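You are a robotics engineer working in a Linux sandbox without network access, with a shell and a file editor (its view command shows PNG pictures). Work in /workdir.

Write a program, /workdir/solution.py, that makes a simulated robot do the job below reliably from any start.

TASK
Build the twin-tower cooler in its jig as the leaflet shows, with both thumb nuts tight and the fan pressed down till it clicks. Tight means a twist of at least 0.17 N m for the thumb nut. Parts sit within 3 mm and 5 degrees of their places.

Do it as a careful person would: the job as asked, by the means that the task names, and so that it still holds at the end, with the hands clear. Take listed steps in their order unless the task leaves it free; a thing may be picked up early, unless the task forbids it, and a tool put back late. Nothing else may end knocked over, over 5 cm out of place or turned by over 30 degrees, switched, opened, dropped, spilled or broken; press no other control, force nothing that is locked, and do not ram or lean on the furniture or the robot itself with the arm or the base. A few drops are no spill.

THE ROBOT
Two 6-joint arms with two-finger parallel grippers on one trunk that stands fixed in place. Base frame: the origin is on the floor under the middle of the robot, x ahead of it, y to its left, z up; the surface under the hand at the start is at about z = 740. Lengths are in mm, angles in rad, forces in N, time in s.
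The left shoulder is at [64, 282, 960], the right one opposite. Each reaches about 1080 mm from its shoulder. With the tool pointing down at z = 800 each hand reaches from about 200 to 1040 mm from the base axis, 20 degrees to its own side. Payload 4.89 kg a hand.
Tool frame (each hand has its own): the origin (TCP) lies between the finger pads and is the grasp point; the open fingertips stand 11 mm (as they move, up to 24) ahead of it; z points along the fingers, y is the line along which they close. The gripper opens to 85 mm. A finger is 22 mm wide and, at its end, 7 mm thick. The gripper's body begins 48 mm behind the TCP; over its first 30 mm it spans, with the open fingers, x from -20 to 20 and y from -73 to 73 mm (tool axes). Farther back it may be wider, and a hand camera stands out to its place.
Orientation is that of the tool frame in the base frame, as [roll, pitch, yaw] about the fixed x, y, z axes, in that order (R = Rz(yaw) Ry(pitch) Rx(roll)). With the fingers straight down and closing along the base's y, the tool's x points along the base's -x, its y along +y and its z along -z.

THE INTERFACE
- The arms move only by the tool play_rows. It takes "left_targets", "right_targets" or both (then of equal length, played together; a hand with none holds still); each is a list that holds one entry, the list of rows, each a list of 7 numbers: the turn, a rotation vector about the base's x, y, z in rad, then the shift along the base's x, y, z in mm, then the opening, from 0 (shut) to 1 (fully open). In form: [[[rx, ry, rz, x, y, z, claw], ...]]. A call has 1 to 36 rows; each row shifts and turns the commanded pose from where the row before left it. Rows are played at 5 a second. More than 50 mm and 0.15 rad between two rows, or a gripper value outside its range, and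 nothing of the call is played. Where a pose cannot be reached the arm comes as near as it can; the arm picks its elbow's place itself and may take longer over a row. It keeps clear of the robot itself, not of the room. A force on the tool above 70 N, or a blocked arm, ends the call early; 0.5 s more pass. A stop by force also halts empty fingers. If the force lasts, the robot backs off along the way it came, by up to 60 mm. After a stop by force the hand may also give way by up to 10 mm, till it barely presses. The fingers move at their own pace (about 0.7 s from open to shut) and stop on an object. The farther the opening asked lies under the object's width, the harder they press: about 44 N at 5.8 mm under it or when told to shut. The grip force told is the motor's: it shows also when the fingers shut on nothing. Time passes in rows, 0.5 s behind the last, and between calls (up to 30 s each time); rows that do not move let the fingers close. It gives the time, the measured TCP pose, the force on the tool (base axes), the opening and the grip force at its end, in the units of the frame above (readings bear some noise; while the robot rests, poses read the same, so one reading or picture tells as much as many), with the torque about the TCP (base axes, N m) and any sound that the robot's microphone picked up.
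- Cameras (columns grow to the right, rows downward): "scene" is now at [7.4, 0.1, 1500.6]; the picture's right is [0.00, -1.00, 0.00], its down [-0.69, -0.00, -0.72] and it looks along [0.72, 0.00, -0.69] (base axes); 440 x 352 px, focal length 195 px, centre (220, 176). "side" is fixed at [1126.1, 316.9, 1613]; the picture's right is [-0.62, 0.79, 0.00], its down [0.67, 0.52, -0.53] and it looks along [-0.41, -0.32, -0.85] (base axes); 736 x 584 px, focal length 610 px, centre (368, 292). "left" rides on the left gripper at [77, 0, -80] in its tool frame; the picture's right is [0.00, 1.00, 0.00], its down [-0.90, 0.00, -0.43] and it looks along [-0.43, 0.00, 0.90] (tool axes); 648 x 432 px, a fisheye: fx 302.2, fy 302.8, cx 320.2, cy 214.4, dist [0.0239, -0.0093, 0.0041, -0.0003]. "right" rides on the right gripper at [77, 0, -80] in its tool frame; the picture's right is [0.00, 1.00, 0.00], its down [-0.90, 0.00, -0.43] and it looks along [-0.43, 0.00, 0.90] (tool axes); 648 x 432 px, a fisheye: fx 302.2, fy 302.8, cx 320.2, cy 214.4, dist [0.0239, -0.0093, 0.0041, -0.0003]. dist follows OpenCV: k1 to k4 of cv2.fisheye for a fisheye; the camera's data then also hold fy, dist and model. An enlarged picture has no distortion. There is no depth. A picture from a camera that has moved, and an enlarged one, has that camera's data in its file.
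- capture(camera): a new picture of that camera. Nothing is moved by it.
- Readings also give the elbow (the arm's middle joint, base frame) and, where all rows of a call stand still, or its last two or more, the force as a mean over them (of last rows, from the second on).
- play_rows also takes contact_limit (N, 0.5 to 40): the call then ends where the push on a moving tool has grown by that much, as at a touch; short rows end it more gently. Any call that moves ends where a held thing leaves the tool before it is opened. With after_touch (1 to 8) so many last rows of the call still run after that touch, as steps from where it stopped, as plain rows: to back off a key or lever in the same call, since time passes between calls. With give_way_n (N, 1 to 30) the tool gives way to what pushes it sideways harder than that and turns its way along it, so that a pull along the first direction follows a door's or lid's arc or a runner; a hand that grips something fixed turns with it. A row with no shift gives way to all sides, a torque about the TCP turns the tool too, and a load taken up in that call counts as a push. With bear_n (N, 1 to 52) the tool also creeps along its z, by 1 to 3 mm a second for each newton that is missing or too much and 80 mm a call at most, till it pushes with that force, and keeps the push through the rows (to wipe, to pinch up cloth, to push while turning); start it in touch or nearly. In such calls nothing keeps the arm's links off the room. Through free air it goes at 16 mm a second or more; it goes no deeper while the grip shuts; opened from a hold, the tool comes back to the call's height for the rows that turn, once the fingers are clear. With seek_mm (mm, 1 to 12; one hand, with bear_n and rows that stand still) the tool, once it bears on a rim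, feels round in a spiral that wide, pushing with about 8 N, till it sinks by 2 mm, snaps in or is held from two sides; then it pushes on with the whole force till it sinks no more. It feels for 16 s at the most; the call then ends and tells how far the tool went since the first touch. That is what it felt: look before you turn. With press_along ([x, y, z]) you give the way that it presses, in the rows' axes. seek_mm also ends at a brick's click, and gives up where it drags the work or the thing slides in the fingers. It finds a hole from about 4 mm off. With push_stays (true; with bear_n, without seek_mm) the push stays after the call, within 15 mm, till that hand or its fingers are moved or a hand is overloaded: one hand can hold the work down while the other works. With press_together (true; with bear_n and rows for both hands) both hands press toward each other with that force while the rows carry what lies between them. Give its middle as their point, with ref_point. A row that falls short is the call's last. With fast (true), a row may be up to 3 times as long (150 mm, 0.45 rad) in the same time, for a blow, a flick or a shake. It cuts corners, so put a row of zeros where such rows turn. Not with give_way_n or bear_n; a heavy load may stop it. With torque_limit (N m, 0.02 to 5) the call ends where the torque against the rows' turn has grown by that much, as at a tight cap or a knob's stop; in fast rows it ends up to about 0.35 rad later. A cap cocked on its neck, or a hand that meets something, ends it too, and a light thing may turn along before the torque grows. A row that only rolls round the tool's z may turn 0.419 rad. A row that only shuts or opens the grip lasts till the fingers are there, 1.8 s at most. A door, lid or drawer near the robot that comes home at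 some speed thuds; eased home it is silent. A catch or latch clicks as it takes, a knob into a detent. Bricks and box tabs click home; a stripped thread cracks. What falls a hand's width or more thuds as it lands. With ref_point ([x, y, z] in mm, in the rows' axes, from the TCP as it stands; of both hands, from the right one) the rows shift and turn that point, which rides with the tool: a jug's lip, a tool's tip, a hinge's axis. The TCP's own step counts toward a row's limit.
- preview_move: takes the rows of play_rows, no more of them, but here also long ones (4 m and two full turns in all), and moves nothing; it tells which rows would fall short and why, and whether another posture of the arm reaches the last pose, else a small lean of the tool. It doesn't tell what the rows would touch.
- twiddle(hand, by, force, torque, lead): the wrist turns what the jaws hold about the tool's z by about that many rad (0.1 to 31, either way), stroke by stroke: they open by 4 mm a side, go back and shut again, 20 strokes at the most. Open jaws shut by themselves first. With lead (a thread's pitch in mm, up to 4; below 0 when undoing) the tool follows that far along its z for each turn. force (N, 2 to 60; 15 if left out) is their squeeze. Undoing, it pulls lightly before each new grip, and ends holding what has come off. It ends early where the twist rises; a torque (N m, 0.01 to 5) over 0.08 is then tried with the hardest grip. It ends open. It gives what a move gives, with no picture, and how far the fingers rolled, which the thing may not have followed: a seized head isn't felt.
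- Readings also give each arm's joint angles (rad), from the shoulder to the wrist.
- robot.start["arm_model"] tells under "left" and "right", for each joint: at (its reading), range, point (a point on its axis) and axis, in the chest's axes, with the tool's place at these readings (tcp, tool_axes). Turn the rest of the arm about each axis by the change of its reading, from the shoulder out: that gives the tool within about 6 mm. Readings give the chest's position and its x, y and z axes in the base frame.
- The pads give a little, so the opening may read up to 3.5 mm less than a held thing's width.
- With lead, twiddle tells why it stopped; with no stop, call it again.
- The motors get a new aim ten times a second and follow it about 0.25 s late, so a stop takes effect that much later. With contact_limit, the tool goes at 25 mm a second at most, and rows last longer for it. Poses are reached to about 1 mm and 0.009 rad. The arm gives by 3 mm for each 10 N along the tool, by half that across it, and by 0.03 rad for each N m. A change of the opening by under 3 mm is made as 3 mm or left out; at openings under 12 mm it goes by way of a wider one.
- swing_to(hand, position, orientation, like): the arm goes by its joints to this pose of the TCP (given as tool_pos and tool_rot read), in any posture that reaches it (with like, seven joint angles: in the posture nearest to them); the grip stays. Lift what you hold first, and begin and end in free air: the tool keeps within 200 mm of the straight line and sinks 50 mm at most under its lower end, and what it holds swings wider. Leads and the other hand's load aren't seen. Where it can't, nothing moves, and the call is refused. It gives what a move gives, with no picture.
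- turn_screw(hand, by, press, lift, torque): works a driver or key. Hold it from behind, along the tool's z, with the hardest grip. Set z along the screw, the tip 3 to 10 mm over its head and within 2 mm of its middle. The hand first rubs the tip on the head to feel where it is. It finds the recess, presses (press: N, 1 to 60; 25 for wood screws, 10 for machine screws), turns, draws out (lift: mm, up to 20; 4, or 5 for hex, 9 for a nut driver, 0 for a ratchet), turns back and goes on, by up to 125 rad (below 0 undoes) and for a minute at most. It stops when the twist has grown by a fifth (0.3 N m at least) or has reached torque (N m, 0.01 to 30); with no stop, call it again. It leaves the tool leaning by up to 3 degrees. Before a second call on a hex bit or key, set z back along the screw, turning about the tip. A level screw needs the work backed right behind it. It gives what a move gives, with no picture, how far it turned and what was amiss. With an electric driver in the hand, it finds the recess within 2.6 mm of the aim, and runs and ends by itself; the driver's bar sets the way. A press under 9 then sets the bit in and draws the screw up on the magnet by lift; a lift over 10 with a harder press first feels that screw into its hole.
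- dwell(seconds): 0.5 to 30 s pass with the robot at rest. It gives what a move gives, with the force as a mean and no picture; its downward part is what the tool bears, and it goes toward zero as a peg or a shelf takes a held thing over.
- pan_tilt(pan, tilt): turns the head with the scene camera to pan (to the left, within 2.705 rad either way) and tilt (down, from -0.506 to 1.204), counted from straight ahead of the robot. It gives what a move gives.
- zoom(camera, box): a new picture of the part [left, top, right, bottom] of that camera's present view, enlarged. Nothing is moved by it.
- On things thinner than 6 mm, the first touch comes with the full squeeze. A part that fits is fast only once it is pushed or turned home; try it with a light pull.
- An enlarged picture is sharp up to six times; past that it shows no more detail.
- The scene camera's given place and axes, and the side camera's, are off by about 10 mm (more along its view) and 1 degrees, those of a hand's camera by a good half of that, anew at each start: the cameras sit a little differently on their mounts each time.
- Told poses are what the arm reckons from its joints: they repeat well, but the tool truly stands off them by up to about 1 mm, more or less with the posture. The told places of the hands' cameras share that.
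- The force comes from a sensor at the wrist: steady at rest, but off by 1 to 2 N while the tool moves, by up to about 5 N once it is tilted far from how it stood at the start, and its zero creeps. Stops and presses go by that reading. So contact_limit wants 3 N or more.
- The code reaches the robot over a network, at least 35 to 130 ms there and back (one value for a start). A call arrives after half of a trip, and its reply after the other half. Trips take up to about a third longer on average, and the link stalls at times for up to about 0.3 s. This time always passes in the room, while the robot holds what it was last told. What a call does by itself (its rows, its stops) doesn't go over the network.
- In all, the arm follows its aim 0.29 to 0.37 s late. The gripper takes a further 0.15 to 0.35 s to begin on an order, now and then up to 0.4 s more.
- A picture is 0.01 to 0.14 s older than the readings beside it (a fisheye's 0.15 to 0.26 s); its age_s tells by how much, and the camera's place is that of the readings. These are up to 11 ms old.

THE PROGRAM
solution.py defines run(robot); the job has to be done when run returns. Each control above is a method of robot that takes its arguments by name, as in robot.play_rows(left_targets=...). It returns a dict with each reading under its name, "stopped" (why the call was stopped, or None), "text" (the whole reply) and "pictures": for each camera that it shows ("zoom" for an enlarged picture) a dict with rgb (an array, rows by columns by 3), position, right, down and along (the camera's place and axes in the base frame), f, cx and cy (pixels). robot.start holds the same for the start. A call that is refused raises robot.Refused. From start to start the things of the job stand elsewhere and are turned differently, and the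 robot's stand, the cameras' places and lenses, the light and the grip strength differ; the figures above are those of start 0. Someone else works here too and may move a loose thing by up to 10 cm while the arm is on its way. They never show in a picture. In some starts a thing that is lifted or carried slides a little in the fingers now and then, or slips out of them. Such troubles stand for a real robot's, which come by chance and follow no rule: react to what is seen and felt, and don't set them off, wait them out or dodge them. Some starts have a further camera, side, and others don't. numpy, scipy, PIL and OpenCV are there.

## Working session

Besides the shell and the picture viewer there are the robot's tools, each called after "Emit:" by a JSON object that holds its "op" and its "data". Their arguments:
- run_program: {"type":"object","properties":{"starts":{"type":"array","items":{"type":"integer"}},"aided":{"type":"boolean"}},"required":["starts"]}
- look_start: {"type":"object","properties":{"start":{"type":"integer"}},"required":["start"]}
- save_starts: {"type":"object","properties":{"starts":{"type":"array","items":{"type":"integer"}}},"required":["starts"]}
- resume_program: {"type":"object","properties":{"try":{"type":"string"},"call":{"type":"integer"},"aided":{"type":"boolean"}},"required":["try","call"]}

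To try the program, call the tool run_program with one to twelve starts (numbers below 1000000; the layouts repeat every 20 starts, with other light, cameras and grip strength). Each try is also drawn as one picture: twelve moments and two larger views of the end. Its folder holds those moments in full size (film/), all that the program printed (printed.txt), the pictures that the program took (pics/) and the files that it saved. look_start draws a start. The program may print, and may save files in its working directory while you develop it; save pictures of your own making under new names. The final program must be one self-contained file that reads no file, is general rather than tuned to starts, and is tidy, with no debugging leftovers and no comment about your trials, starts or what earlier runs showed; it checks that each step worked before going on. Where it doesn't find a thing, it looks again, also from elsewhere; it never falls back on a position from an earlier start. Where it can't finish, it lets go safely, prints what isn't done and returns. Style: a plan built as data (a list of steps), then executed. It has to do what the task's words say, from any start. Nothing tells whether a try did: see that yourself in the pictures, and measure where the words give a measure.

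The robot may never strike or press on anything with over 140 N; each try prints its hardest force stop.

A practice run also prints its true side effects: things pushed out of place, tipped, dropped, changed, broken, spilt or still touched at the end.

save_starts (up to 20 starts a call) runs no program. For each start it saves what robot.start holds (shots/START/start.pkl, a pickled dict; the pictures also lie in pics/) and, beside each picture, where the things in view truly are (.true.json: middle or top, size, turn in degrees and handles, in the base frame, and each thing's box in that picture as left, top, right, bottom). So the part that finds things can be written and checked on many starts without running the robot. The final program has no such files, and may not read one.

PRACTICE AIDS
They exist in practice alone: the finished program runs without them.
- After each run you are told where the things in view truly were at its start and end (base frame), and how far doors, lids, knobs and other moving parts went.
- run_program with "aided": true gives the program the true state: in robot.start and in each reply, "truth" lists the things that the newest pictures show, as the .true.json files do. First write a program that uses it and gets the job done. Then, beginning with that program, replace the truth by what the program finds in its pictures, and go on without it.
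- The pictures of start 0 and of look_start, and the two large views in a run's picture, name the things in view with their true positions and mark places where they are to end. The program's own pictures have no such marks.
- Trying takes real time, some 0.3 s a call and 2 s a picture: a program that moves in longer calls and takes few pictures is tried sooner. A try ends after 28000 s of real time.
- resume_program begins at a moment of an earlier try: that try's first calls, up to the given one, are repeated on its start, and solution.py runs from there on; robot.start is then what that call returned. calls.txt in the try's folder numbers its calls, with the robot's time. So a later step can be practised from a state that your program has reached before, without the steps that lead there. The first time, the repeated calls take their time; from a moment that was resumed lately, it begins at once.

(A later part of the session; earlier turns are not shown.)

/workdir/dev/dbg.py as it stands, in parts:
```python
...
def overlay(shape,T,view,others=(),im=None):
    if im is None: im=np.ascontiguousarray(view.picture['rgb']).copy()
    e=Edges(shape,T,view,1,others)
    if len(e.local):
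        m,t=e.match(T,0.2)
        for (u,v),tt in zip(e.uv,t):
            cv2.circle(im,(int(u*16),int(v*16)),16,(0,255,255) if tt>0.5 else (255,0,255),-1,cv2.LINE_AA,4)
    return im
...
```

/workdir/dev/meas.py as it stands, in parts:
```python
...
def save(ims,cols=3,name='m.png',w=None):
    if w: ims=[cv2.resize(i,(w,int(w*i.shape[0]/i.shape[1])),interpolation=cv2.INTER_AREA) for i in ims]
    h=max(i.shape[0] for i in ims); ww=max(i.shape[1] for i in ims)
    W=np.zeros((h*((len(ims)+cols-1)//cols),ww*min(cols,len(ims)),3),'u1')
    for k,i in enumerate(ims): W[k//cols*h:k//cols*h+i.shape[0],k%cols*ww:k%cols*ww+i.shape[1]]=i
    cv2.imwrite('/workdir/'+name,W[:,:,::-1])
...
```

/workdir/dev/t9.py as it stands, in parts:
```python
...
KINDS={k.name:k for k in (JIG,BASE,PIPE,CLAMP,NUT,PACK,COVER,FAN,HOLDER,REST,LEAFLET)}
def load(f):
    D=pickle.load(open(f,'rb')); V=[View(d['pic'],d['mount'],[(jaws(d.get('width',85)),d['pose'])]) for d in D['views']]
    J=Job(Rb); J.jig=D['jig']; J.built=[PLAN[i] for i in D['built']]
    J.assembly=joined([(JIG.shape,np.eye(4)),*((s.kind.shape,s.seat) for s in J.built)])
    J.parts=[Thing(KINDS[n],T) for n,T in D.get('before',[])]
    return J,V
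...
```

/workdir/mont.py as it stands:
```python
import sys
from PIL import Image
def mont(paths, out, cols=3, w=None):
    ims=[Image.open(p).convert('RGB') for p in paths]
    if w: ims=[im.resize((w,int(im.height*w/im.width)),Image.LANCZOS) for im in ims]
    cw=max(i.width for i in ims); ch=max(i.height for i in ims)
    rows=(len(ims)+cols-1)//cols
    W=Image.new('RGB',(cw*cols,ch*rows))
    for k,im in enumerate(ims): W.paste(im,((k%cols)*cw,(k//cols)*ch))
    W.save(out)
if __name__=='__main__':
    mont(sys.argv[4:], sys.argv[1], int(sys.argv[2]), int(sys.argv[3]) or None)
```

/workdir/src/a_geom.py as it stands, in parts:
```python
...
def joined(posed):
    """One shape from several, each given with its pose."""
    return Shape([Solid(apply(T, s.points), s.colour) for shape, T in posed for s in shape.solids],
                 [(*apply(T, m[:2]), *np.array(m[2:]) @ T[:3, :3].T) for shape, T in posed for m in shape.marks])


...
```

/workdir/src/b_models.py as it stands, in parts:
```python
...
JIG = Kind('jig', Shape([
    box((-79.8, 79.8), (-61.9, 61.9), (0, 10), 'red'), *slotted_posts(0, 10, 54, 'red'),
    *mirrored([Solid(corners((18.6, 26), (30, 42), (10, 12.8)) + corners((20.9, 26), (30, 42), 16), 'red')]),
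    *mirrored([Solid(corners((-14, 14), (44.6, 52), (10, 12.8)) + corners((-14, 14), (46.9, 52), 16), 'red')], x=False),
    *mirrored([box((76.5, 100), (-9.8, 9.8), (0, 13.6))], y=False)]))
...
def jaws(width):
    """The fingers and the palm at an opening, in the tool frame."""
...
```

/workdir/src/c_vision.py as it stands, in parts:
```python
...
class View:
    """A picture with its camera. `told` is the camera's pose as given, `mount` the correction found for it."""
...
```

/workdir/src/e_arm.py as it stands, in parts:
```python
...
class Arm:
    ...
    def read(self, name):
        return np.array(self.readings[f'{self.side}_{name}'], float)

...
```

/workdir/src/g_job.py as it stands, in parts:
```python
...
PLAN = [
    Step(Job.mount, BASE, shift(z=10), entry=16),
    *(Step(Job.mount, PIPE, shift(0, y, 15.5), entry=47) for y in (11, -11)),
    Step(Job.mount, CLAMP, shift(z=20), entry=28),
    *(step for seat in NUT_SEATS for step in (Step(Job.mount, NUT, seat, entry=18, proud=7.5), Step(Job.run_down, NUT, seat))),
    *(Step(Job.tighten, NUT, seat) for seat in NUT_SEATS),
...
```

Emit:
{"op": "run_program", "data": {"starts": [130,131,132,133,134,135,136,137,138,139,140,144]}}

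```text
start 130: the program ran to its end; ended at 933 s after 320 calls; force stops 0; side effects: none; picture: runs/018_start130/film.png
truly, at the start (base frame, mm): grooved base middle [497.0, 218.0, 754.0], turned -73.0 degrees; clamp block middle [582.0, 179.0, 750.0], turned 0.0 degrees; u-shaped heat pipe middle [675.0, 332.0, 801.0], turned -77.0 degrees; u-shaped heat pipe middle [740.0, 347.0, 801.0], turned -77.0 degrees; fin pack middle [541.0, 78.0, 755.0], turned 115.0 degrees; fin pack middle [556.0, -127.0, 755.0], turned 11.0 degrees; fin pack middle [769.0, -31.0, 755.0], turned -3.0 degrees; fin pack middle [608.0, -223.0, 755.0], turned -137.0 degrees; tower cover middle [614.0, -34.0, 747.0], turned -175.0 degrees; tower cover middle [507.0, -251.0, 747.0], turned -128.0 degrees; thumb nut middle [799.0, 81.0, 751.0], turned 138.0 degrees; thumb nut middle [711.0, -106.0, 751.0], turned 69.0 degrees; tower fan middle [519.0, 330.0, 767.0], turned -176.0 degrees; fan rest middle [584.0, 324.0, 753.0], turned -92.0 degrees; pipe holder middle [719.0, 342.0, 760.0], turned -77.0 degrees
truly, at the end (base frame, mm): grooved base middle [680.0, 100.0, 764.0], turned 91.0 degrees; clamp block middle [679.0, 100.0, 770.0], turned 91.0 degrees; u-shaped heat pipe middle [669.0, 100.0, 809.0], turned -90.0 degrees; u-shaped heat pipe middle [691.0, 100.0, 809.0], turned -90.0 degrees; fin pack middle [680.0, 146.0, 809.0], turned 90.0 degrees; fin pack middle [680.0, 146.0, 839.0], turned 90.0 degrees; fin pack middle [680.0, 54.0, 809.0], turned -90.0 degrees; fin pack middle [680.0, 54.0, 839.0], turned -90.0 degrees; tower cover middle [679.0, 146.0, 861.0], turned -90.0 degrees; tower cover middle [680.0, 54.0, 861.0], turned -90.0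 degrees; thumb nut middle [647.0, 99.0, 781.0], turned -145.0 degrees; thumb nut middle [713.0, 100.0, 781.0], turned 143.0 degrees; tower fan middle [679.0, 100.0, 823.0], turned -90.0 degrees; fan rest middle [584.0, 324.0, 753.0], turned -92.0 degrees
The cooler is built.

start 131: the program ran to its end; ended at 1242 s after 517 calls; force stops 0; side effects: none; picture: runs/018_start131/film.png
truly, at the start (base frame, mm): grooved base middle [570.0, 170.0, 754.0], turned -164.0 degrees; clamp block middle [536.0, 70.0, 750.0], turned -93.0 degrees; u-shaped heat pipe middle [710.0, 281.0, 801.0], turned -81.0 degrees; u-shaped heat pipe middle [775.0, 290.0, 801.0], turned -81.0 degrees; fin pack middle [552.0, -55.0, 755.0], turned -138.0 degrees; fin pack middle [666.0, -355.0, 755.0], turned 7.0 degrees; fin pack middle [685.0, -104.0, 755.0], turned -16.0 degrees; fin pack middle [755.0, -301.0, 755.0], turned -155.0 degrees; tower cover middle [591.0, -239.0, 747.0], turned 67.0 degrees; tower cover middle [464.0, -109.0, 747.0], turned 153.0 degrees; thumb nut middle [763.0, -105.0, 751.0], turned 22.0 degrees; thumb nut middle [640.0, 191.0, 751.0], turned -145.0 degrees; tower fan middle [503.0, 300.0, 775.0], turned 38.0 degrees; fan rest middle [479.0, 272.0, 753.0], turned -86.0 degrees; pipe holder middle [754.0, 287.0, 760.0], turned -81.0 degrees
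truly, at the end (base frame, mm): 
Setback: the tower cover is not where it was
Setback: the left arm did not get there (stopped in row 9 (left hand): the held thing left the tool; the commanded pose is now the measured one)
Setback: the tower cover does not go in
Setback: the tower cover does not go in
Setback: the tower cover does not go in
Setback: the left arm did not get there (stopped in row 5 (left hand): the held thing left the tool; the commanded pose is now the measured one)
Not done: mount tower cover, mount fan, press fan

start 132: the program ran to its end; ended at 903 s after 317 calls; force stops 0; side effects: none; picture: runs/018_start132/film.png
truly, at the start (base frame, mm): grooved base middle [415.0, 151.0, 754.0], turned 180.0 degrees; clamp block middle [474.0, 13.0, 750.0], turned -167.0 degrees; u-shaped heat pipe middle [644.0, 229.0, 801.0], turned -117.0 degrees; u-shaped heat pipe middle [702.0, 198.0, 801.0], turned -117.0 degrees; fin pack middle [735.0, -274.0, 755.0], turned -164.0 degrees; fin pack middle [452.0, -113.0, 755.0], turned 65.0 degrees; fin pack middle [601.0, -266.0, 755.0], turned 39.0 degrees; fin pack middle [759.0, 69.0, 755.0], turned -23.0 degrees; tower cover middle [574.0, -147.0, 747.0], turned 140.0 degrees; tower cover middle [742.0, -114.0, 747.0], turned 91.0 degrees; thumb nut middle [552.0, -49.0, 751.0], turned -144.0 degrees; thumb nut middle [433.0, -179.0, 751.0], turned -8.0 degrees; tower fan middle [525.0, 144.0, 775.0], turned -58.0 degrees; fan rest middle [500.0, 181.0, 753.0], turned -97.0 degrees; pipe holder middle [683.0, 208.0, 760.0], turned -117.0 degrees
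truly, at the end (base frame, mm): grooved base middle [630.0, 0.0, 764.0], turned 91.0 degrees; clamp block middle [630.0, 0.0, 770.0], turned 91.0 degrees; u-shaped heat pipe middle [641.0, 0.0, 809.0], turned -90.0 degrees; u-shaped heat pipe middle [619.0, 0.0, 809.0], turned -90.0 degrees; fin pack middle [631.0, -46.0, 839.0], turned -90.0 degrees; fin pack middle [630.0, -46.0, 809.0], turned 90.0 degrees; fin pack middle [630.0, 46.0, 839.0], turned 90.0 degrees; fin pack middle [630.0, 46.0, 809.0], turned -90.0 degrees; tower cover middle [630.0, -46.0, 861.0], turned 90.0 degrees; tower cover middle [630.0, 46.0, 861.0], turned 90.0 degrees; thumb nut middle [597.0, -1.0, 781.0], turned 114.0 degrees; thumb nut middle [663.0, 0.0, 781.0], turned -116.0 degrees; tower fan middle [630.0, 0.0, 823.0], turned -90.0 degrees
The cooler is built.

start 133: the program ran to its end; ended at 494 s after 243 calls; force stops 0; side effects: none; picture: runs/018_start133/film.png
truly, at the start (base frame, mm): grooved base middle [518.0, -205.0, 754.0], turned -157.0 degrees; clamp block middle [518.0, 16.0, 750.0], turned -31.0 degrees; u-shaped heat pipe middle [688.0, 166.0, 801.0], turned -64.0 degrees; u-shaped heat pipe middle [747.0, 195.0, 801.0], turned -64.0 degrees; fin pack middle [624.0, -195.0, 755.0], turned 175.0 degrees; fin pack middle [686.0, -362.0, 755.0], turned -130.0 degrees; fin pack middle [535.0, -333.0, 755.0], turned 121.0 degrees; fin pack middle [768.0, -199.0, 755.0], turned -46.0 degrees; tower cover middle [575.0, -86.0, 747.0], turned 63.0 degrees; tower cover middle [791.0, -315.0, 747.0], turned -179.0 degrees; thumb nut middle [514.0, -450.0, 751.0], turned -158.0 degrees; thumb nut middle [631.0, -293.0, 751.0], turned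 20.0 degrees; tower fan middle [762.0, -46.0, 767.0], turned -2.0 degrees; fan rest middle [560.0, 165.0, 753.0], turned -90.0 degrees; pipe holder middle [728.0, 185.0, 760.0], turned -64.0 degrees
truly, at the end (base frame, mm): grooved base middle [680.0, -50.0, 764.0], turned 90.0 degrees; clamp block middle [513.0, 8.0, 750.0], turned -31.0 degrees; u-shaped heat pipe middle [668.0, -50.0, 809.0], turned -90.0 degrees; u-shaped heat pipe middle [690.0, -50.0, 809.0], turned -90.0 degrees; fin pack middle [624.0, -195.0, 755.0], turned 175.0 degrees; fin pack middle [686.0, -362.0, 755.0], turned -130.0 degrees; fin pack middle [535.0, -333.0, 755.0], turned 121.0 degrees; fin pack middle [768.0, -199.0, 755.0], turned -46.0 degrees; tower cover middle [487.0, -126.0, 747.0], turned 64.0 degrees; tower cover middle [791.0, -315.0, 747.0], turned -179.0 degrees; thumb nut middle [514.0, -450.0, 751.0], turned -158.0 degrees; thumb nut middle [631.0, -293.0, 751.0], turned 20.0 degrees; tower fan middle [624.0, -484.0, 759.0], turned 179.0 degrees
Setback: the fingers missed the clamp block
Setback: the fingers missed the clamp block
Setback: the fingers missed the tower cover
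Setback: the fingers missed the clamp block
Setback: the fingers missed the clamp block
Setback: the fingers missed the clamp block
Not done: mount clamp block, mount thumb nut, run down thumb nut, tighten thumb nut, mount fin pack, mount tower cover, mount fan, press fan

start 134: the program ran to its end; ended at 888 s after 303 calls; force stops 0; side effects: none; picture: runs/018_start134/film.png
truly, at the start (base frame, mm): grooved base middle [465.0, 189.0, 754.0], turned -14.0 degrees; clamp block middle [585.0, 166.0, 750.0], turned -104.0 degrees; u-shaped heat pipe middle [670.0, 245.0, 801.0], turned -84.0 degrees; u-shaped heat pipe middle [736.0, 252.0, 801.0], turned -84.0 degrees; fin pack middle [759.0, -77.0, 755.0], turned -154.0 degrees; fin pack middle [505.0, -159.0, 755.0], turned -174.0 degrees; fin pack middle [501.0, -1.0, 755.0], turned -43.0 degrees; fin pack middle [715.0, -218.0, 755.0], turned -56.0 degrees; tower cover middle [644.0, -108.0, 747.0], turned -5.0 degrees; tower cover middle [485.0, -323.0, 747.0], turned -106.0 degrees; thumb nut middle [569.0, -63.0, 751.0], turned -75.0 degrees; thumb nut middle [599.0, -230.0, 751.0], turned -35.0 degrees; tower fan middle [488.0, 90.0, 759.0], turned -63.0 degrees; fan rest middle [560.0, 265.0, 753.0], turned -90.0 degrees; pipe holder middle [715.0, 250.0, 760.0], turned -84.0 degrees
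truly, at the end (base frame, mm): grooved base middle [680.0, 50.0, 764.0], turned -89.0 degrees; clamp block middle [680.0, 50.0, 770.0], turned 91.0 degrees; u-shaped heat pipe middle [669.0, 50.0, 809.0], turned -90.0 degrees; u-shaped heat pipe middle [691.0, 50.0, 809.0], turned -90.0 degrees; fin pack middle [681.0, 95.0, 809.0], turned -90.0 degrees; fin pack middle [680.0, 95.0, 839.0], turned -90.0 degrees; fin pack middle [681.0, 3.0, 809.0], turned -90.0 degrees; fin pack middle [681.0, 4.0, 839.0], turned -90.0 degrees; tower cover middle [680.0, 95.0, 861.0], turned -90.0 degrees; tower cover middle [680.0, 4.0, 861.0], turned -90.0 degrees; thumb nut middle [647.0, 50.0, 781.0], turned -178.0 degrees; thumb nut middle [713.0, 50.0, 781.0], turned -140.0 degrees; tower fan middle [680.0, 50.0, 823.0], turned -90.0 degrees; fan rest middle [560.0, 265.0, 753.0], turned -90.0 degrees
The cooler is built.

start 135: the program ran to its end; ended at 1190 s after 482 calls; force stops 0; side effects: none; picture: runs/018_start135/film.png
truly, at the start (base frame, mm): grooved base middle [581.0, 256.0, 754.0], turned 76.0 degrees; clamp block middle [533.0, 104.0, 750.0], turned 107.0 degrees; u-shaped heat pipe middle [683.0, 350.0, 801.0], turned -85.0 degrees; u-shaped heat pipe middle [748.0, 355.0, 801.0], turned -85.0 degrees; fin pack middle [560.0, -134.0, 755.0], turned 138.0 degrees; fin pack middle [685.0, -222.0, 755.0], turned 6.0 degrees; fin pack middle [786.0, -56.0, 755.0], turned -28.0 degrees; fin pack middle [604.0, -318.0, 755.0], turned 149.0 degrees; tower cover middle [881.0, -206.0, 747.0], turned 141.0 degrees; tower cover middle [653.0, -77.0, 747.0], turned 123.0 degrees; thumb nut middle [639.0, 187.0, 751.0], turned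 2.0 degrees; thumb nut middle [796.0, -216.0, 751.0], turned 62.0 degrees; tower fan middle [518.0, 358.0, 759.0], turned 173.0 degrees; fan rest middle [601.0, 385.0, 753.0], turned -66.0 degrees; pipe holder middle [727.0, 354.0, 760.0], turned -85.0 degrees
truly, at the end (base frame, mm): grooved base middle [730.0, 100.0, 764.0], turned 90.0 degrees; clamp block middle [729.0, 100.0, 770.0], turned -89.0 degrees; u-shaped heat pipe middle [719.0, 100.0, 809.0], turned -90.0 degrees; u-shaped heat pipe middle [741.0, 100.0, 809.0], turned -90.0 degrees; fin pack middle [730.0, 146.0, 839.0], turned 90.0 degrees; fin pack middle [730.0, 54.0, 809.0], turned 90.0 degrees; fin pack middle [730.0, 145.0, 809.0], turned -90.0 degrees; fin pack middle [730.0, 54.0, 839.0], turned 90.0 degrees; tower cover middle [730.0, 54.0, 861.0], turned 90.0 degrees; tower cover middle [730.0, 145.0, 861.0], turned 90.0 degrees; thumb nut middle [697.0, 99.0, 781.0], turned 75.0 degrees; thumb nut middle [763.0, 100.0, 781.0], turned 141.0 degrees; tower fan middle [518.0, 358.0, 759.0], turned 173.0 degrees; fan rest middle [601.0, 385.0, 753.0], turned -66.0 degrees
Setback: the left arm did not get there (stopped in row 7 (left hand): the held thing left the tool; the commanded pose is now the measured one)
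Setback: the fin pack is not where it was
Setback: the left arm did not get there (stopped in row 5 (left hand): the held thing left the tool; the commanded pose is now the measured one)
Setback: the right arm did not get there (None)
Setback: the right arm did not get there (None)
Setback: the right arm did not get there (None)
Setback: the right arm did not get there (None)
Setback: the right arm did not get there (None)
Setback: the right arm did not get there (None)
Not done: mount fan, press fan

start 136: the program ran to its end; ended at 667 s after 272 calls; force stops 0; side effects: none; picture: runs/018_start136/film.png
truly, at the start (base frame, mm): grooved base middle [662.0, 47.0, 754.0], turned 62.0 degrees; clamp block middle [693.0, -158.0, 750.0], turned -144.0 degrees; u-shaped heat pipe middle [829.0, 244.0, 801.0], turned -87.0 degrees; u-shaped heat pipe middle [895.0, 247.0, 801.0], turned -87.0 degrees; fin pack middle [725.0, -323.0, 755.0], turned -148.0 degrees; fin pack middle [952.0, -62.0, 755.0], turned 2.0 degrees; fin pack middle [779.0, -171.0, 755.0], turned -9.0 degrees; fin pack middle [934.0, -332.0, 755.0], turned 89.0 degrees; tower cover middle [958.0, -155.0, 747.0], turned 33.0 degrees; tower cover middle [633.0, -271.0, 747.0], turned -139.0 degrees; thumb nut middle [744.0, -253.0, 751.0], turned 33.0 degrees; thumb nut middle [616.0, -107.0, 751.0], turned 156.0 degrees; tower fan middle [875.0, -6.0, 775.0], turned -16.0 degrees; fan rest middle [710.0, 215.0, 753.0], turned -90.0 degrees; pipe holder middle [874.0, 246.0, 760.0], turned -87.0 degrees
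truly, at the end (base frame, mm): grooved base middle [830.0, -1.0, 764.0], turned -90.0 degrees; clamp block middle [830.0, -1.0, 770.0], turned 90.0 degrees; u-shaped heat pipe middle [820.0, -1.0, 809.0], turned -90.0 degrees; u-shaped heat pipe middle [842.0, -1.0, 809.0], turned -90.0 degrees; fin pack middle [701.0, -369.0, 755.0], turned -146.0 degrees; fin pack middle [952.0, -62.0, 755.0], turned 2.0 degrees; fin pack middle [779.0, -171.0, 755.0], turned -9.0 degrees; fin pack middle [934.0, -332.0, 755.0], turned 89.0 degrees; tower cover middle [958.0, -155.0, 747.0], turned 33.0 degrees; tower cover middle [633.0, -271.0, 747.0], turned -139.0 degrees; thumb nut middle [863.0, -1.0, 787.0], turned 48.0 degrees; thumb nut middle [797.0, -1.0, 781.0], turned 70.0 degrees; tower fan middle [665.0, -52.0, 759.0], turned 0.0 degrees
Setback: the jig is out of reach
Setback: the jig is out of reach
Setback: the jig is out of reach
Setback: the jig is out of reach
Setback: the jig is out of reach
Setback: the jig is out of reach
Not done: run down thumb nut, tighten thumb nut, mount fin pack, mount tower cover, mount fan, press fan

start 137: the program ran to its end; ended at 984 s after 361 calls; force stops 0; side effects: none; picture: runs/018_start137/film.png
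truly, at the start (base frame, mm): grooved base middle [608.0, 182.0, 754.0], turned 93.0 degrees; clamp block middle [517.0, -69.0, 750.0], turned 114.0 degrees; u-shaped heat pipe middle [670.0, 295.0, 801.0], turned -96.0 degrees; u-shaped heat pipe middle [735.0, 288.0, 801.0], turned -96.0 degrees; fin pack middle [764.0, -81.0, 755.0], turned -135.0 degrees; fin pack middle [650.0, -133.0, 755.0], turned -76.0 degrees; fin pack middle [878.0, -233.0, 755.0], turned -73.0 degrees; fin pack middle [788.0, -309.0, 755.0], turned 33.0 degrees; tower cover middle [525.0, -209.0, 747.0], turned 1.0 degrees; tower cover middle [636.0, -367.0, 747.0], turned -30.0 degrees; thumb nut middle [789.0, 66.0, 751.0], turned -84.0 degrees; thumb nut middle [688.0, -216.0, 751.0], turned -18.0 degrees; tower fan middle [630.0, -45.0, 766.0], turned -90.0 degrees; fan rest middle [560.0, 265.0, 753.0], turned -90.0 degrees; pipe holder middle [714.0, 290.0, 760.0], turned -96.0 degrees
truly, at the end (base frame, mm): grooved base middle [680.0, 50.0, 764.0], turned 90.0 degrees; clamp block middle [680.0, 50.0, 770.0], turned 90.0 degrees; u-shaped heat pipe middle [669.0, 50.0, 809.0], turned -90.0 degrees; u-shaped heat pipe middle [691.0, 49.0, 809.0], turned -90.0 degrees; fin pack middle [681.0, 3.0, 809.0], turned -90.0 degrees; fin pack middle [680.0, 95.0, 809.0], turned -90.0 degrees; fin pack middle [679.0, 96.0, 839.0], turned -91.0 degrees; fin pack middle [681.0, 3.0, 839.0], turned 90.0 degrees; tower cover middle [679.0, 95.0, 861.0], turned 90.0 degrees; tower cover middle [681.0, 3.0, 861.0], turned -90.0 degrees; thumb nut middle [647.0, 49.0, 781.0], turned 145.0 degrees; thumb nut middle [713.0, 50.0, 781.0], turned -116.0 degrees; tower fan middle [680.0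, 50.0, 823.0], turned -90.0 degrees; fan rest middle [560.0, 265.0, 753.0], turned -90.0 degrees
Setback: the fin pack is not where it was
The cooler is built.

start 138: the program ran to its end; ended at 941 s after 354 calls; force stops 0; side effects: none; picture: runs/018_start138/film.png
truly, at the start (base frame, mm): grooved base middle [650.0, 210.0, 754.0], turned -88.0 degrees; clamp block middle [532.0, 107.0, 750.0], turned -6.0 degrees; u-shaped heat pipe middle [694.0, 311.0, 801.0], turned -88.0 degrees; u-shaped heat pipe middle [760.0, 314.0, 801.0], turned -88.0 degrees; fin pack middle [769.0, -87.0, 755.0], turned -64.0 degrees; fin pack middle [852.0, 66.0, 755.0], turned 4.0 degrees; fin pack middle [835.0, 172.0, 755.0], turned -127.0 degrees; fin pack middle [921.0, -242.0, 755.0], turned 62.0 degrees; tower cover middle [673.0, -54.0, 747.0], turned -57.0 degrees; tower cover middle [725.0, -220.0, 747.0], turned 121.0 degrees; thumb nut middle [594.0, 71.0, 751.0], turned -123.0 degrees; thumb nut middle [639.0, -157.0, 751.0], turned -19.0 degrees; tower fan middle [548.0, 399.0, 761.0], turned 82.0 degrees; fan rest middle [575.0, 324.0, 753.0], turned -92.0 degrees; pipe holder middle [739.0, 313.0, 760.0], turned -88.0 degrees
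truly, at the end (base frame, mm): grooved base middle [730.0, 100.0, 764.0], turned -89.0 degrees; clamp block middle [730.0, 100.0, 770.0], turned -90.0 degrees; u-shaped heat pipe middle [719.0, 100.0, 809.0], turned -90.0 degrees; u-shaped heat pipe middle [741.0, 100.0, 809.0], turned -90.0 degrees; fin pack middle [730.0, 53.0, 809.0], turned -90.0 degrees; fin pack middle [730.0, 146.0, 809.0], turned 90.0 degrees; fin pack middle [730.0, 145.0, 839.0], turned -90.0 degrees; fin pack middle [730.0, 53.0, 839.0], turned 90.0 degrees; tower cover middle [730.0, 146.0, 861.0], turned -90.0 degrees; tower cover middle [730.0, 53.0, 861.0], turned 90.0 degrees; thumb nut middle [697.0, 99.0, 781.0], turned -175.0 degrees; thumb nut middle [763.0, 100.0, 781.0], turned -132.0 degrees; tower fan middle [730.0, 100.0, 823.0], turned 90.0 degrees; fan rest middle [575.0, 324.0, 753.0], turned -92.0 degrees
Setback: the thumb nut is not where it was
The cooler is built.

start 139: the program ran to its end; ended at 1028 s after 378 calls; force stops 0; side effects: none; picture: runs/018_start139/film.png
truly, at the start (base frame, mm): grooved base middle [558.0, 263.0, 754.0], turned 27.0 degrees; clamp block middle [473.0, 210.0, 750.0], turned 163.0 degrees; u-shaped heat pipe middle [653.0, 415.0, 801.0], turned -103.0 degrees; u-shaped heat pipe middle [717.0, 400.0, 801.0], turned -103.0 degrees; fin pack middle [644.0, -3.0, 755.0], turned 102.0 degrees; fin pack middle [605.0, -168.0, 755.0], turned -48.0 degrees; fin pack middle [479.0, -146.0, 755.0], turned -82.0 degrees; fin pack middle [865.0, -195.0, 755.0], turned 131.0 degrees; tower cover middle [748.0, -71.0, 747.0], turned 46.0 degrees; tower cover middle [617.0, -298.0, 747.0], turned -6.0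 degrees; thumb nut middle [656.0, 293.0, 751.0], turned 39.0 degrees; thumb nut middle [526.0, -55.0, 751.0], turned -25.0 degrees; tower fan middle [485.0, 86.0, 759.0], turned 175.0 degrees; fan rest middle [560.0, 365.0, 753.0], turned -90.0 degrees; pipe holder middle [696.0, 405.0, 760.0], turned -103.0 degrees
truly, at the end (base frame, mm): grooved base middle [680.0, 150.0, 764.0], turned 91.0 degrees; clamp block middle [681.0, 150.0, 770.0], turned -90.0 degrees; u-shaped heat pipe middle [691.0, 150.0, 809.0], turned -90.0 degrees; u-shaped heat pipe middle [669.0, 150.0, 809.0], turned -90.0 degrees; fin pack middle [681.0, 196.0, 809.0], turned 90.0 degrees; fin pack middle [681.0, 103.0, 809.0], turned -90.0 degrees; fin pack middle [680.0, 196.0, 839.0], turned 90.0 degrees; fin pack middle [680.0, 104.0, 839.0], turned 90.0 degrees; tower cover middle [680.0, 196.0, 861.0], turned 90.0 degrees; tower cover middle [680.0, 104.0, 861.0], turned -90.0 degrees; thumb nut middle [647.0, 150.0, 781.0], turned 110.0 degrees; thumb nut middle [713.0, 150.0, 781.0], turned 46.0 degrees; tower fan middle [681.0, 150.0, 823.0], turned 91.0 degrees; fan rest middle [560.0, 365.0, 753.0], turned -90.0 degrees; pipe holder middle [696.0, 405.0, 760.0], turned -103.0 degrees
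Setback: the left arm did not get there (stopped in row 6 (left hand): the held thing left the tool; the commanded pose is now the measured one)
Setback: the right arm did not get there (stopped in row 11 (right hand): the held thing left the tool; the commanded pose is now the measured one)
The cooler is built.

start 140: the program ran to its end; ended at 705 s after 350 calls; force stops 0; side effects: none; picture: runs/018_start140/film.png
truly, at the start (base frame, mm): grooved base middle [645.0, -44.0, 754.0], turned -91.0 degrees; clamp block middle [654.0, 48.0, 750.0], turned 82.0 degrees; u-shaped heat pipe middle [858.0, 272.0, 801.0], turned -90.0 degrees; u-shaped heat pipe middle [924.0, 272.0, 801.0], turned -90.0 degrees; fin pack middle [652.0, -182.0, 755.0], turned -87.0 degrees; fin pack middle [965.0, -12.0, 755.0], turned -100.0 degrees; fin pack middle [866.0, -122.0, 755.0], turned 8.0 degrees; fin pack middle [987.0, -231.0, 755.0], turned -96.0 degrees; tower cover middle [857.0, -346.0, 747.0], turned 26.0 degrees; tower cover middle [776.0, -223.0, 747.0], turned 98.0 degrees; thumb nut middle [642.0, -363.0, 751.0], turned 132.0 degrees; thumb nut middle [640.0, -260.0, 751.0], turned 11.0 degrees; tower fan middle [754.0, 160.0, 775.0], turned -24.0 degrees; fan rest middle [716.0, 168.0, 753.0], turned -59.0 degrees
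truly, at the end (base frame, mm): grooved base middle [830.0, 50.0, 764.0], turned -90.0 degrees; clamp block middle [654.0, 48.0, 750.0], turned 82.0 degrees; u-shaped heat pipe middle [844.0, 304.0, 811.0], turned -111.0 degrees; u-shaped heat pipe middle [819.0, 50.0, 809.0], turned -90.0 degrees; fin pack middle [652.0, -182.0, 755.0], turned -87.0 degrees; fin pack middle [965.0, -12.0, 755.0], turned -100.0 degrees; fin pack middle [866.0, -122.0, 755.0], turned 8.0 degrees; fin pack middle [987.0, -231.0, 755.0], turned -96.0 degrees; tower cover middle [857.0, -346.0, 747.0], turned 26.0 degrees; tower cover middle [776.0, -223.0, 747.0], turned 98.0 degrees; thumb nut middle [642.0, -363.0, 751.0], turned 132.0 degrees; thumb nut middle [640.0, -260.0, 751.0], turned 11.0 degrees; tower fan middle [677.0, 310.0, 759.0], turned 0.0 degrees
Setback: the heat pipe is not where it was
Setback: no heat pipe is to be seen
Setback: no heat pipe is to be seen
Setback: no heat pipe is to be seen
Setback: no heat pipe is to be seen
Setback: no heat pipe is to be seen
Setback: no heat pipe is to be seen
Not done: mount heat pipe, mount clamp block, mount thumb nut, run down thumb nut, tighten thumb nut, mount fin pack, mount tower cover, mount fan, press fan

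start 144: the program ran to its end; ended at 384 s after 196 calls; force stops 0; side effects: none; picture: runs/018_start144/film.png
truly, at the start (base frame, mm): grooved base middle [661.0, -59.0, 754.0], turned 37.0 degrees; clamp block middle [684.0, 52.0, 750.0], turned -86.0 degrees; u-shaped heat pipe middle [805.0, 230.0, 801.0], turned -85.0 degrees; u-shaped heat pipe middle [871.0, 236.0, 801.0], turned -85.0 degrees; fin pack middle [932.0, -115.0, 755.0], turned 180.0 degrees; fin pack middle [994.0, -253.0, 755.0], turned 148.0 degrees; fin pack middle [804.0, -165.0, 755.0], turned 135.0 degrees; fin pack middle [643.0, -183.0, 755.0], turned -178.0 degrees; tower cover middle [765.0, -437.0, 747.0], turned -151.0 degrees; tower cover middle [769.0, -320.0, 747.0], turned 89.0 degrees; thumb nut middle [976.0, -26.0, 751.0], turned -151.0 degrees; thumb nut middle [923.0, -43.0, 751.0], turned 107.0 degrees; tower fan middle [650.0, 175.0, 769.0], turned -100.0 degrees; fan rest middle [676.0, 230.0, 753.0], turned -100.0 degrees; pipe holder middle [849.0, 234.0, 760.0], turned -85.0 degrees
truly, at the end (base frame, mm): grooved base middle [830.0, 0.0, 764.0], turned 90.0 degrees; clamp block middle [684.0, 52.0, 750.0], turned -86.0 degrees; u-shaped heat pipe middle [818.0, 0.0, 809.0], turned -90.0 degrees; u-shaped heat pipe middle [796.0, 256.0, 750.0], turned 176.0 degrees; fin pack middle [932.0, -115.0, 755.0], turned 180.0 degrees; fin pack middle [994.0, -253.0, 755.0], turned 148.0 degrees; fin pack middle [804.0, -165.0, 755.0], turned 135.0 degrees; fin pack middle [643.0, -183.0, 755.0], turned -178.0 degrees; tower cover middle [765.0, -437.0, 747.0], turned -151.0 degrees; tower cover middle [769.0, -320.0, 747.0], turned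 89.0 degrees; thumb nut middle [976.0, -26.0, 751.0], turned -151.0 degrees; thumb nut middle [923.0, -43.0, 751.0], turned 107.0 degrees; tower fan middle [672.0, -63.0, 759.0], turned 180.0 degrees
Setback: the left arm did not get there (stopped in row 8 (left hand): the held thing left the tool; the commanded pose is now the measured one)
Setback: the heat pipe cannot be gripped
Setback: the heat pipe cannot be gripped
Setback: the heat pipe cannot be gripped
Setback: the heat pipe cannot be gripped
Setback: the heat pipe cannot be gripped
Not done: mount heat pipe, mount clamp block, mount thumb nut, run down thumb nut, tighten thumb nut, mount fin pack, mount tower cover, mount fan, press fan
```

```bash
cd /workdir; L=runs/018_start133/log.txt; n=$(grep -n "> mount clamp" $L | head -1 | cut -d: -f1); sed -n "$n,\$p" $L | grep "plan\|locate\|SETB\|n=1  ->\|contact_limit': 8" | cut -c1-170 | head -34
```

```text
  plan clamp block left w8 from [518.  15. 775.] [  0.   0. -31.] to [680.6 -50.5 795.6] [  0.   0. -90.] final=True 0.4s
    locate pick clamp block q=0.80 [0.8, 0.8, 0.8, 0.56, 0.51, 0.49] moved [0.2 0.5 0.5] [ 0.  0. -0.] pic 14 0.2s
  [227.9] l play n=9 {'contact_limit': 8.0} -> [518.3  14.5 776. ] [  0.1  -0.  -31.8] F[-0.1  0.3 -0.1] M0.02 w17.5 g0.1  
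  [229.4] l play n=1  -> [518.4  14.4 777.2] [  0.1  -0.  -31.8] F[-0.5  1.2  2.4] M0.0 w0.0 g37.2  
!! SETBACK the fingers missed the clamp block
  [231.5] l play n=1  -> [518.4  14.4 777.2] [  0.1  -0.  -31.8] F[-0.7  1.2  2.6] M0.01 w0.0 g36.8  
  plan clamp block left w8 from [517.  13. 774.] [  0.   0. -31.] to [680.6 -50.5 795.6] [  0.   0. -90.] final=True 0.3s
    locate pick clamp block q=0.80 [0.8, 0.8, 0.8, 0.55, 0.5, 0.5] moved [0.  0.4 0.5] [0. 0. 0.] pic 16 0.2s
  [278.6] l play n=9 {'contact_limit': 8.0} -> [517.3  13.2 775.1] [  0.4   0.2 -31.4] F[-0.3 -0.1 -0.4] M0.01 w17.5 g0.1  
  [280.2] l play n=1  -> [517.3  13.2 777. ] [  0.4   0.1 -31.4] F[-0.5  0.6  5. ] M0.0 w0.0 g36.9  
!! SETBACK the fingers missed the clamp block
  [282.3] l play n=1  -> [517.3  13.2 777. ] [  0.4   0.1 -31.4] F[-0.6  0.7  5. ] M0.01 w0.0 g36.6  
  plan tower cover left w50 from [576. -87. 765.] [  0.   0. -27.] to [ 525.  -122.5  766.1] [ 0.  0. -0.] final=True 0.8s
    locate pick tower cover q=0.84 [0.84, 0.84, 0.84, 0.58, 0.84, 0.57] moved [-0.5  0.7  0.8] [0.  0.  0.1] pic 18 0.2s
  [329.9] l play n=10 {'contact_limit': 8.0} -> [575.8 -86.4 765.7] [  0.1  -0.  -27.1] F[0.1 0.1 0. ] M0.02 w60.4 g0.1  
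  [331.8] l play n=1  -> [575.8 -86.4 765.8] [  0.1  -0.  -27.1] F[ 0.2 -0.1  0. ] M0.02 w42.2 g0.1  
!! SETBACK the fingers missed the tower cover
  [333.9] l play n=1  -> [575.8 -86.4 765.8] [  0.1  -0.  -27.1] F[0.1 0.  0.2] M0.02 w42.2 g0.1  
  plan clamp block left w8 from [517.  12. 774.] [  0.   0. -31.] to [680.6 -50.5 795.6] [  0.   0. -90.] final=True 0.3s
    locate pick clamp block q=0.78 [0.78, 0.78, 0.78, 0.54, 0.78, 0.78] moved [0.3 0.3 0.9] [0. 0. 0.] pic 20 0.2s
  [383.4] l play n=10 {'contact_limit': 8.0} -> [516.1  12.1 774.7] [ -0.1   0.  -31.5] F[-0.1 -0.6 -0.3] M0.01 w18.5 g0.1  
  [385.0] l play n=1  -> [516.3  11.7 777.2] [ -0.1  -0.1 -31.5] F[-0.6  0.3  5.8] M0.0 w0.0 g36.6  
!! SETBACK the fingers missed the clamp block
  [387.1] l play n=1  -> [516.3  11.7 777.2] [ -0.1  -0.1 -31.5] F[-0.7  0.5  5.9] M0.01 w0.0 g36.6  
  plan clamp block left w8 from [516.  10. 774.] [  0.   0. -31.] to [680.6 -50.5 795.6] [  0.   0. -90.] final=True 0.3s
    locate pick clamp block q=0.79 [0.79, 0.79, 0.79, 0.55, 0.79, 0.79] moved [0.4 0.4 0.7] [0. 0. 0.] pic 22 0.2s
  [434.1] l play n=10 {'contact_limit': 8.0} -> [515.5   9.8 775.1] [  0.4  -0.1 -31.6] F[ 0.   0.  -0.2] M0.04 w17.5 g0.0  
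  [435.7] l play n=1  -> [515.6   9.7 777.3] [  0.4  -0.2 -31.6] F[-0.9  0.6  4.6] M0.01 w0.0 g37.1  
!! SETBACK the fingers missed the clamp block
  [437.8] l play n=1  -> [515.6   9.7 777.3] [  0.4  -0.2 -31.6] F[-0.9  0.6  4.8] M0.02 w0.0 g36.5  
  plan clamp block left w8 from [515.   8. 774.] [  0.   0. -32.] to [680.6 -50.5 795.6] [  0.   0. -90.] final=True 0.2s
    locate pick clamp block q=0.79 [0.79, 0.79, 0.79, 0.57, 0.51, 0.48] moved [ 0.1 -0.1  0.9] [0. 0. 0.] pic 24 0.6s
  [484.1] l play n=9 {'contact_limit': 8.0} -> [515.3   8.3 775.5] [  0.2   0.1 -31.6] F[-0.2 -0.5 -0.4] M0.03 w17.5 g0.0  
  [485.6] l play n=1  -> [515.5   8.3 777.1] [  0.2  -0.1 -31.6] F[-0.5  0.5  4.4] M0.03 w0.0 g37.4  
```

```bash
cd /workdir && L=runs/018_start135/log.txt; n=$(grep -n "SETBACK the right arm" $L | head -1 | cut -d: -f1); sed -n "$((n-14)),$((n+8))p" $L | cut -c1-420
```

```text
    fit line_up asm q=0.77 moved [ 0.5 -1.   0. ] [0.  0.  0.2] 
  [954.0] r play n=3  -> [731.1  52.5 910.4] [-0.4  0.5 -0. ] F[ 0.2 -0.1 -0.2] M0.02 w50.1 g30.7  
  [956.8] r play n=11 {'contact_limit': 8.0} -> [731.   52.7 880.9] [-0.3  0.3 -0. ] F[-0.9 -0.2  3.5] M0.02 w50.1 g30.1  
  [958.5] r play n=1  -> [730.9  52.7 880.8] [-0.3  0.3 -0. ] F[-0.4  0.   0.3] M0.02 w60.0 g0.0  
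  [959.6] r play n=2  -> [730.9  52.7 880.9] [-0.3  0.3 -0. ] F[ 0.  -0.2  0. ] M0.02 w60.0 g0.0  
  [961.3] r play n=5  -> [730.8  52.8 923.3] [-0.3  0.3 -0. ] F[ 0.2  0.  -0.4] M0.01 w60.0 g0.2  
  [962.5] r play n=3  -> [731.   53.1 925.9] [-0.3  0.3 -0. ] F[-0.6  0.2 -0.5] M0.0 w60.0 g0.0  
    fit inspect asm q=0.72 moved [ 0.5 -0.9 -0. ] [ 0.  -0.   0.2] 
    locate inspect tower cover q=0.86 [0.86, 0.86, 0.86, 0.86, 0.6, 0.6] moved [ 0.4 -0.2 -0.1] [-0.1  0.1 -0.3] pic 50 0.2s
> mount fan
  plan fan right w26 from [462. 365. 774.] [ -3. -45.  -7.] to [730.3  85.1 879.9] [ 35.  35. -85.] final=True 0.5s
> pick fan
  [968.0] r play n=16  -> [445.9 344.9 838.7] [ -2.7 -41.2  -6.1] F[-1.  -1.2 -2.7] M0.18 w36.0 g0.1  {'right hand out of reach, approached as far as the arm can': 'row 13 (row 13: the arm would meet the other arm; short by 38.0 mm and 0.07 rad)'}
  [968.9] r play n=7  -> [446.1 344.7 839. ] [ -2.6 -41.2  -6.2] F[-0.8 -0.6 -2.4] M0.13 w36.0 g0.0  {'right hand out of reach, approached as far as the arm can': 'row 1 (row 1: the arm would meet the other arm; short by 9.0 mm and 0.017 rad)'}
!! SETBACK the right arm did not get there (None)
> recover
  [969.8] r play n=1  -> [446.1 344.7 839. ] [ -2.6 -41.2  -6.2] F[-1.  -0.7 -2.6] M0.14 w36.0 g0.0  
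  [970.8] r play n=2  -> [446.1 344.7 839. ] [ -2.8 -41.2  -6.2] F[-0.9 -0.5 -2.4] M0.12 w36.0 g0.0  
  [971.7] r play n=9 {'contact_limit': 20} -> [446.1 344.7 839. ] [ -2.6 -41.2  -6.2] F[-0.7 -0.8 -2.4] M0.15 w36.0 g0.1  {'right hand out of reach, approached as far as the arm can': 'row 1 (row 1: the arm would meet the other arm; short by 4.0 mm and 0.0 rad)'}
> survey
  [977.6] r play n=26  -> [ 450.1 -480.1 1101. ] [-0.1  0.2 -0. ] F[-0.1  0.  -0.2] M0.0 w36.0 g0.1  
  [980.0] l play n=7  -> [ 519.8  400.1 1099.8] [-0.2 -0.2 -0.1] F[-0.3  0.1  0.2] M-0.02 w85.2 g0.0  
  [983.2] l play n=12  -> [ 830.4  400.6 1100.3] [ -0.3 -11.2   0.1] F[ 0.  -0.4  0.4] M0.03 w85.2 g0.0  
```

```bash
cd /workdir && python mont.py m.png 3 520 runs/018_start133/v014* runs/018_start133/v016* runs/018_start133/v018* ; L=runs/018_start133/log.txt; grep -n "pick clamp" -A7 $L | sed -n 1,9p | cut -c1-150;  grep "pick clamp" -A7 runs/018_start130/log.txt | sed -n 1,9p | cut -c1-150
```

```text
123:> pick clamp block
124-  [223.7] l play n=10  -> [518.6  14.7 834.5] [  0.1  -0.1 -31.3] F[-0.2  0.3 -0.3] M0.02 w17.5 g0.0  
125:    locate pick clamp block q=0.80 [0.8, 0.8, 0.8, 0.56, 0.51, 0.49] moved [0.2 0.5 0.5] [ 0.  0. -0.] pic 14 0.2s
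126-  [225.4] l play n=3  -> [518.4  15.9 820.2] [  0.1  -0.1 -31.3] F[ 0.1  0.  -0.2] M0.01 w17.5 g0.1  
127-  [227.9] l play n=9 {'contact_limit': 8.0} -> [518.3  14.5 776. ] [  0.1  -0.  -31.8] F[-0.1  0.3 -0.1] M0.02 w17.5 g0.1  
128-  [229.4] l play n=1  -> [518.4  14.4 777.2] [  0.1  -0.  -31.8] F[-0.5  1.2  2.4] M0.0 w0.0 g37.2  
129-  [230.6] l play n=2  -> [518.4  14.4 777.2] [  0.1  -0.  -31.8] F[-0.4  1.3  2.6] M0.01 w0.0 g36.9  
130-!! SETBACK the fingers missed the clamp block
131-> recover
> pick clamp block
  [188.2] l play n=10  -> [580.8 178.7 835.4] [-0.1  0.3 -0.3] F[ 0.3  1.1 -0.4] M-0.01 w17.7 g0.0  
    locate pick clamp block q=0.81 [0.81, 0.81, 0.81, 0.46, 0.55, 0.81] moved [ 0.3 -0.4  0. ] [ 0.   0.  -0.3] pic 11 0.6s
  [189.9] l play n=3  -> [581.2 178.6 820.7] [-0.1 -0.2 -0.3] F[0.7 0.6 0.1] M-0.01 w17.7 g0.0  
  [192.5] l play n=9 {'contact_limit': 8.0} -> [581.1 177.9 775.6] [-0.1 -0.2 -0.3] F[0.3 0.1 0.1] M0.0 w17.7 g0.1  
  [194.0] l play n=1  -> [581.1 177.8 775.5] [-0.2 -0.2 -0.8] F[0.6 0.  0.5] M0.01 w8.2 g42.6  
  [195.2] l play n=2  -> [581.1 177.9 775.5] [-0.1 -0.2 -0.8] F[ 0.5 -0.1  0.3] M0.01 w8.2 g42.5  
  [196.6] l play n=3 {'contact_limit': 15} -> [580.9 177.6 790.6] [-0.1 -0.2 -0.8] F[ 0.3  0.  -1.2] M-0.01 w8.2 g42.8  
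> insert clamp block
```

View /workdir/m.png

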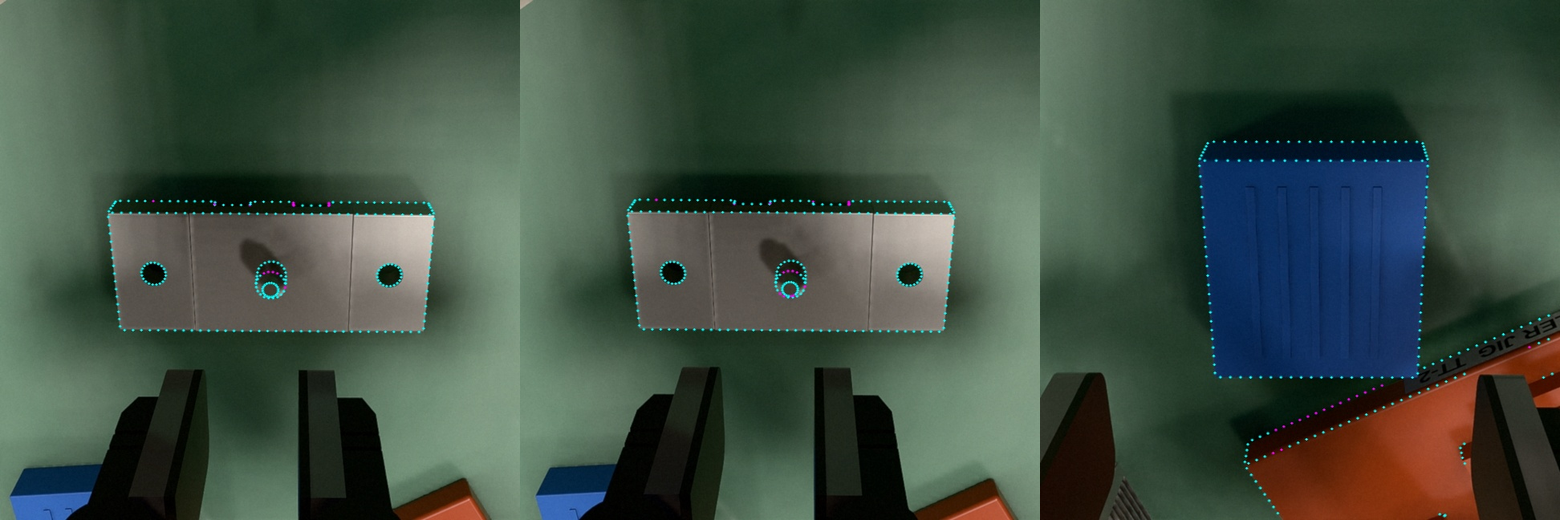

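```bash
cd /workdir && cat > dev/t14.py <<'E'
__name__='x'; exec(open('/workdir/dev/t9.py').read())
def loc(f):
    D=pickle.load(open(f,'rb')); D['pic']['rgb']=cv2.imdecode(D['pic']['rgb'],1)
    asm=joined([(JIG.shape,np.eye(4)),*((PLAN[i].kind.shape,PLAN[i].seat) for i in D['built'])])
    D['others']=[(asm if n in('asm',) else KINDS[n].shape,T) for n,T in D['others']]
    D['view']=View(D['pic'],D['mount'],[(jaws(D['width']),D['tool'])]); D['shape']=KINDS[D['name']].shape; return D
if sys.argv[0].endswith('t14.py'):
    ims=[]
    for f in sys.argv[1:]:
        D=loc(f); v=View(D['pic'],D['mount']); print(D['caller'],D['name'],D['width'],D['mount'][:3,3],np.degrees(Rotation.from_matrix(D['mount'][:3,:3]).as_rotvec()))
        ims.append(overlay(jaws(D['width']),D['tool'],v))
    save(ims,3,w=520)
E
ls runs/018_start133/loc*|head -12|tr '\n' ' '; python dev/t14.py runs/018_start133/loc00{2,6,8}.pkl runs/018_start133/loc01{1,2,4}.pkl; grep "plan\|calibrate" runs/018_start133/log.txt | head -16 | cut -c1-150
```

```text
runs/018_start133/loc002.pkl runs/018_start133/loc003.pkl runs/018_start133/loc004.pkl runs/018_start133/loc005.pkl runs/018_start133/loc006.pkl runs/018_start133/loc007.pkl runs/018_start133/loc008.pkl runs/018_start133/loc009.pkl runs/018_start133/loc010.pkl runs/018_start133/loc011.pkl runs/018_start133/loc012.pkl runs/018_start133/loc013.pkl pick fan 70 [2.01 0.54 4.09] [-0.04  0.01 -0.08]
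line_up grooved base 72 [  7.62   2.08 -21.1 ] [ 0.58 -0.22 -0.25]
pick heat pipe 18 [  7.62   2.08 -21.1 ] [ 0.58 -0.22 -0.25]
pick heat pipe 18 [  7.62   2.08 -21.1 ] [ 0.58 -0.22 -0.25]
line_up heat pipe 8 [  7.62   2.08 -21.1 ] [ 0.58 -0.22 -0.25]
pick clamp block 18 [  7.62   2.08 -21.1 ] [ 0.58 -0.22 -0.25]
> calibrate
    fit calibrate jig q=0.77 moved [ 0.7 -1.8  0. ] [ 0.  0. -0.] 
    fit calibrate jig q=0.77 moved [-0.  0.  0.] [0. 0. 0.] 
    fit calibrate jig q=0.77 moved [-0. -0.  0.] [0. 0. 0.] 
    fit calibrate jig q=0.77 moved [-0.  0.  0.] [ 0.  0. -0.] 
    fit calibrate jig q=0.74 moved [ 0.6 -0.5  0. ] [0. 0. 0.] 
    fit calibrate jig q=0.74 moved [ 0. -0.  0.] [0. 0. 0.] 
    fit calibrate jig q=0.74 moved [-0. -0.  0.] [ 0.  0. -0.] 
    fit calibrate jig q=0.74 moved [0. 0. 0.] [0. 0. 0.] 
  plan fan right w60 from [766. -49. 776.] [13. 13. 87.] to [ 623.8 -485.   769.8] [ 0.  0. -0.] final=True 2.2s
  plan grooved base left w72 from [ 518. -207.  768.] [-0.  0. 23.] to [680.6 -50.5 777.7] [  0.   0. -90.] final=True 0.5s
  plan heat pipe left w8 from [668. 207. 843.] [ 0. -0. 26.] to [669.6  -4.5 850.1] [-0.  0.  0.] final=True 0.4s
  plan heat pipe left w8 from [727. 235. 841.] [ 0. -1. 26.] to [691.6  -4.4 850.1] [-0.  0.  0.] final=True 0.1s
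  plan clamp block left w8 from [518.  15. 775.] [  0.   0. -31.] to [680.6 -50.5 795.6] [  0.   0. -90.] final=True 0.4s
  plan clamp block left w8 from [517.  13. 774.] [  0.   0. -31.] to [680.6 -50.5 795.6] [  0.   0. -90.] final=True 0.3s
  plan tower cover left w50 from [576. -87. 765.] [  0.   0. -27.] to [ 525.  -122.5  766.1] [ 0.  0. -0.] final=True 0.8s
```

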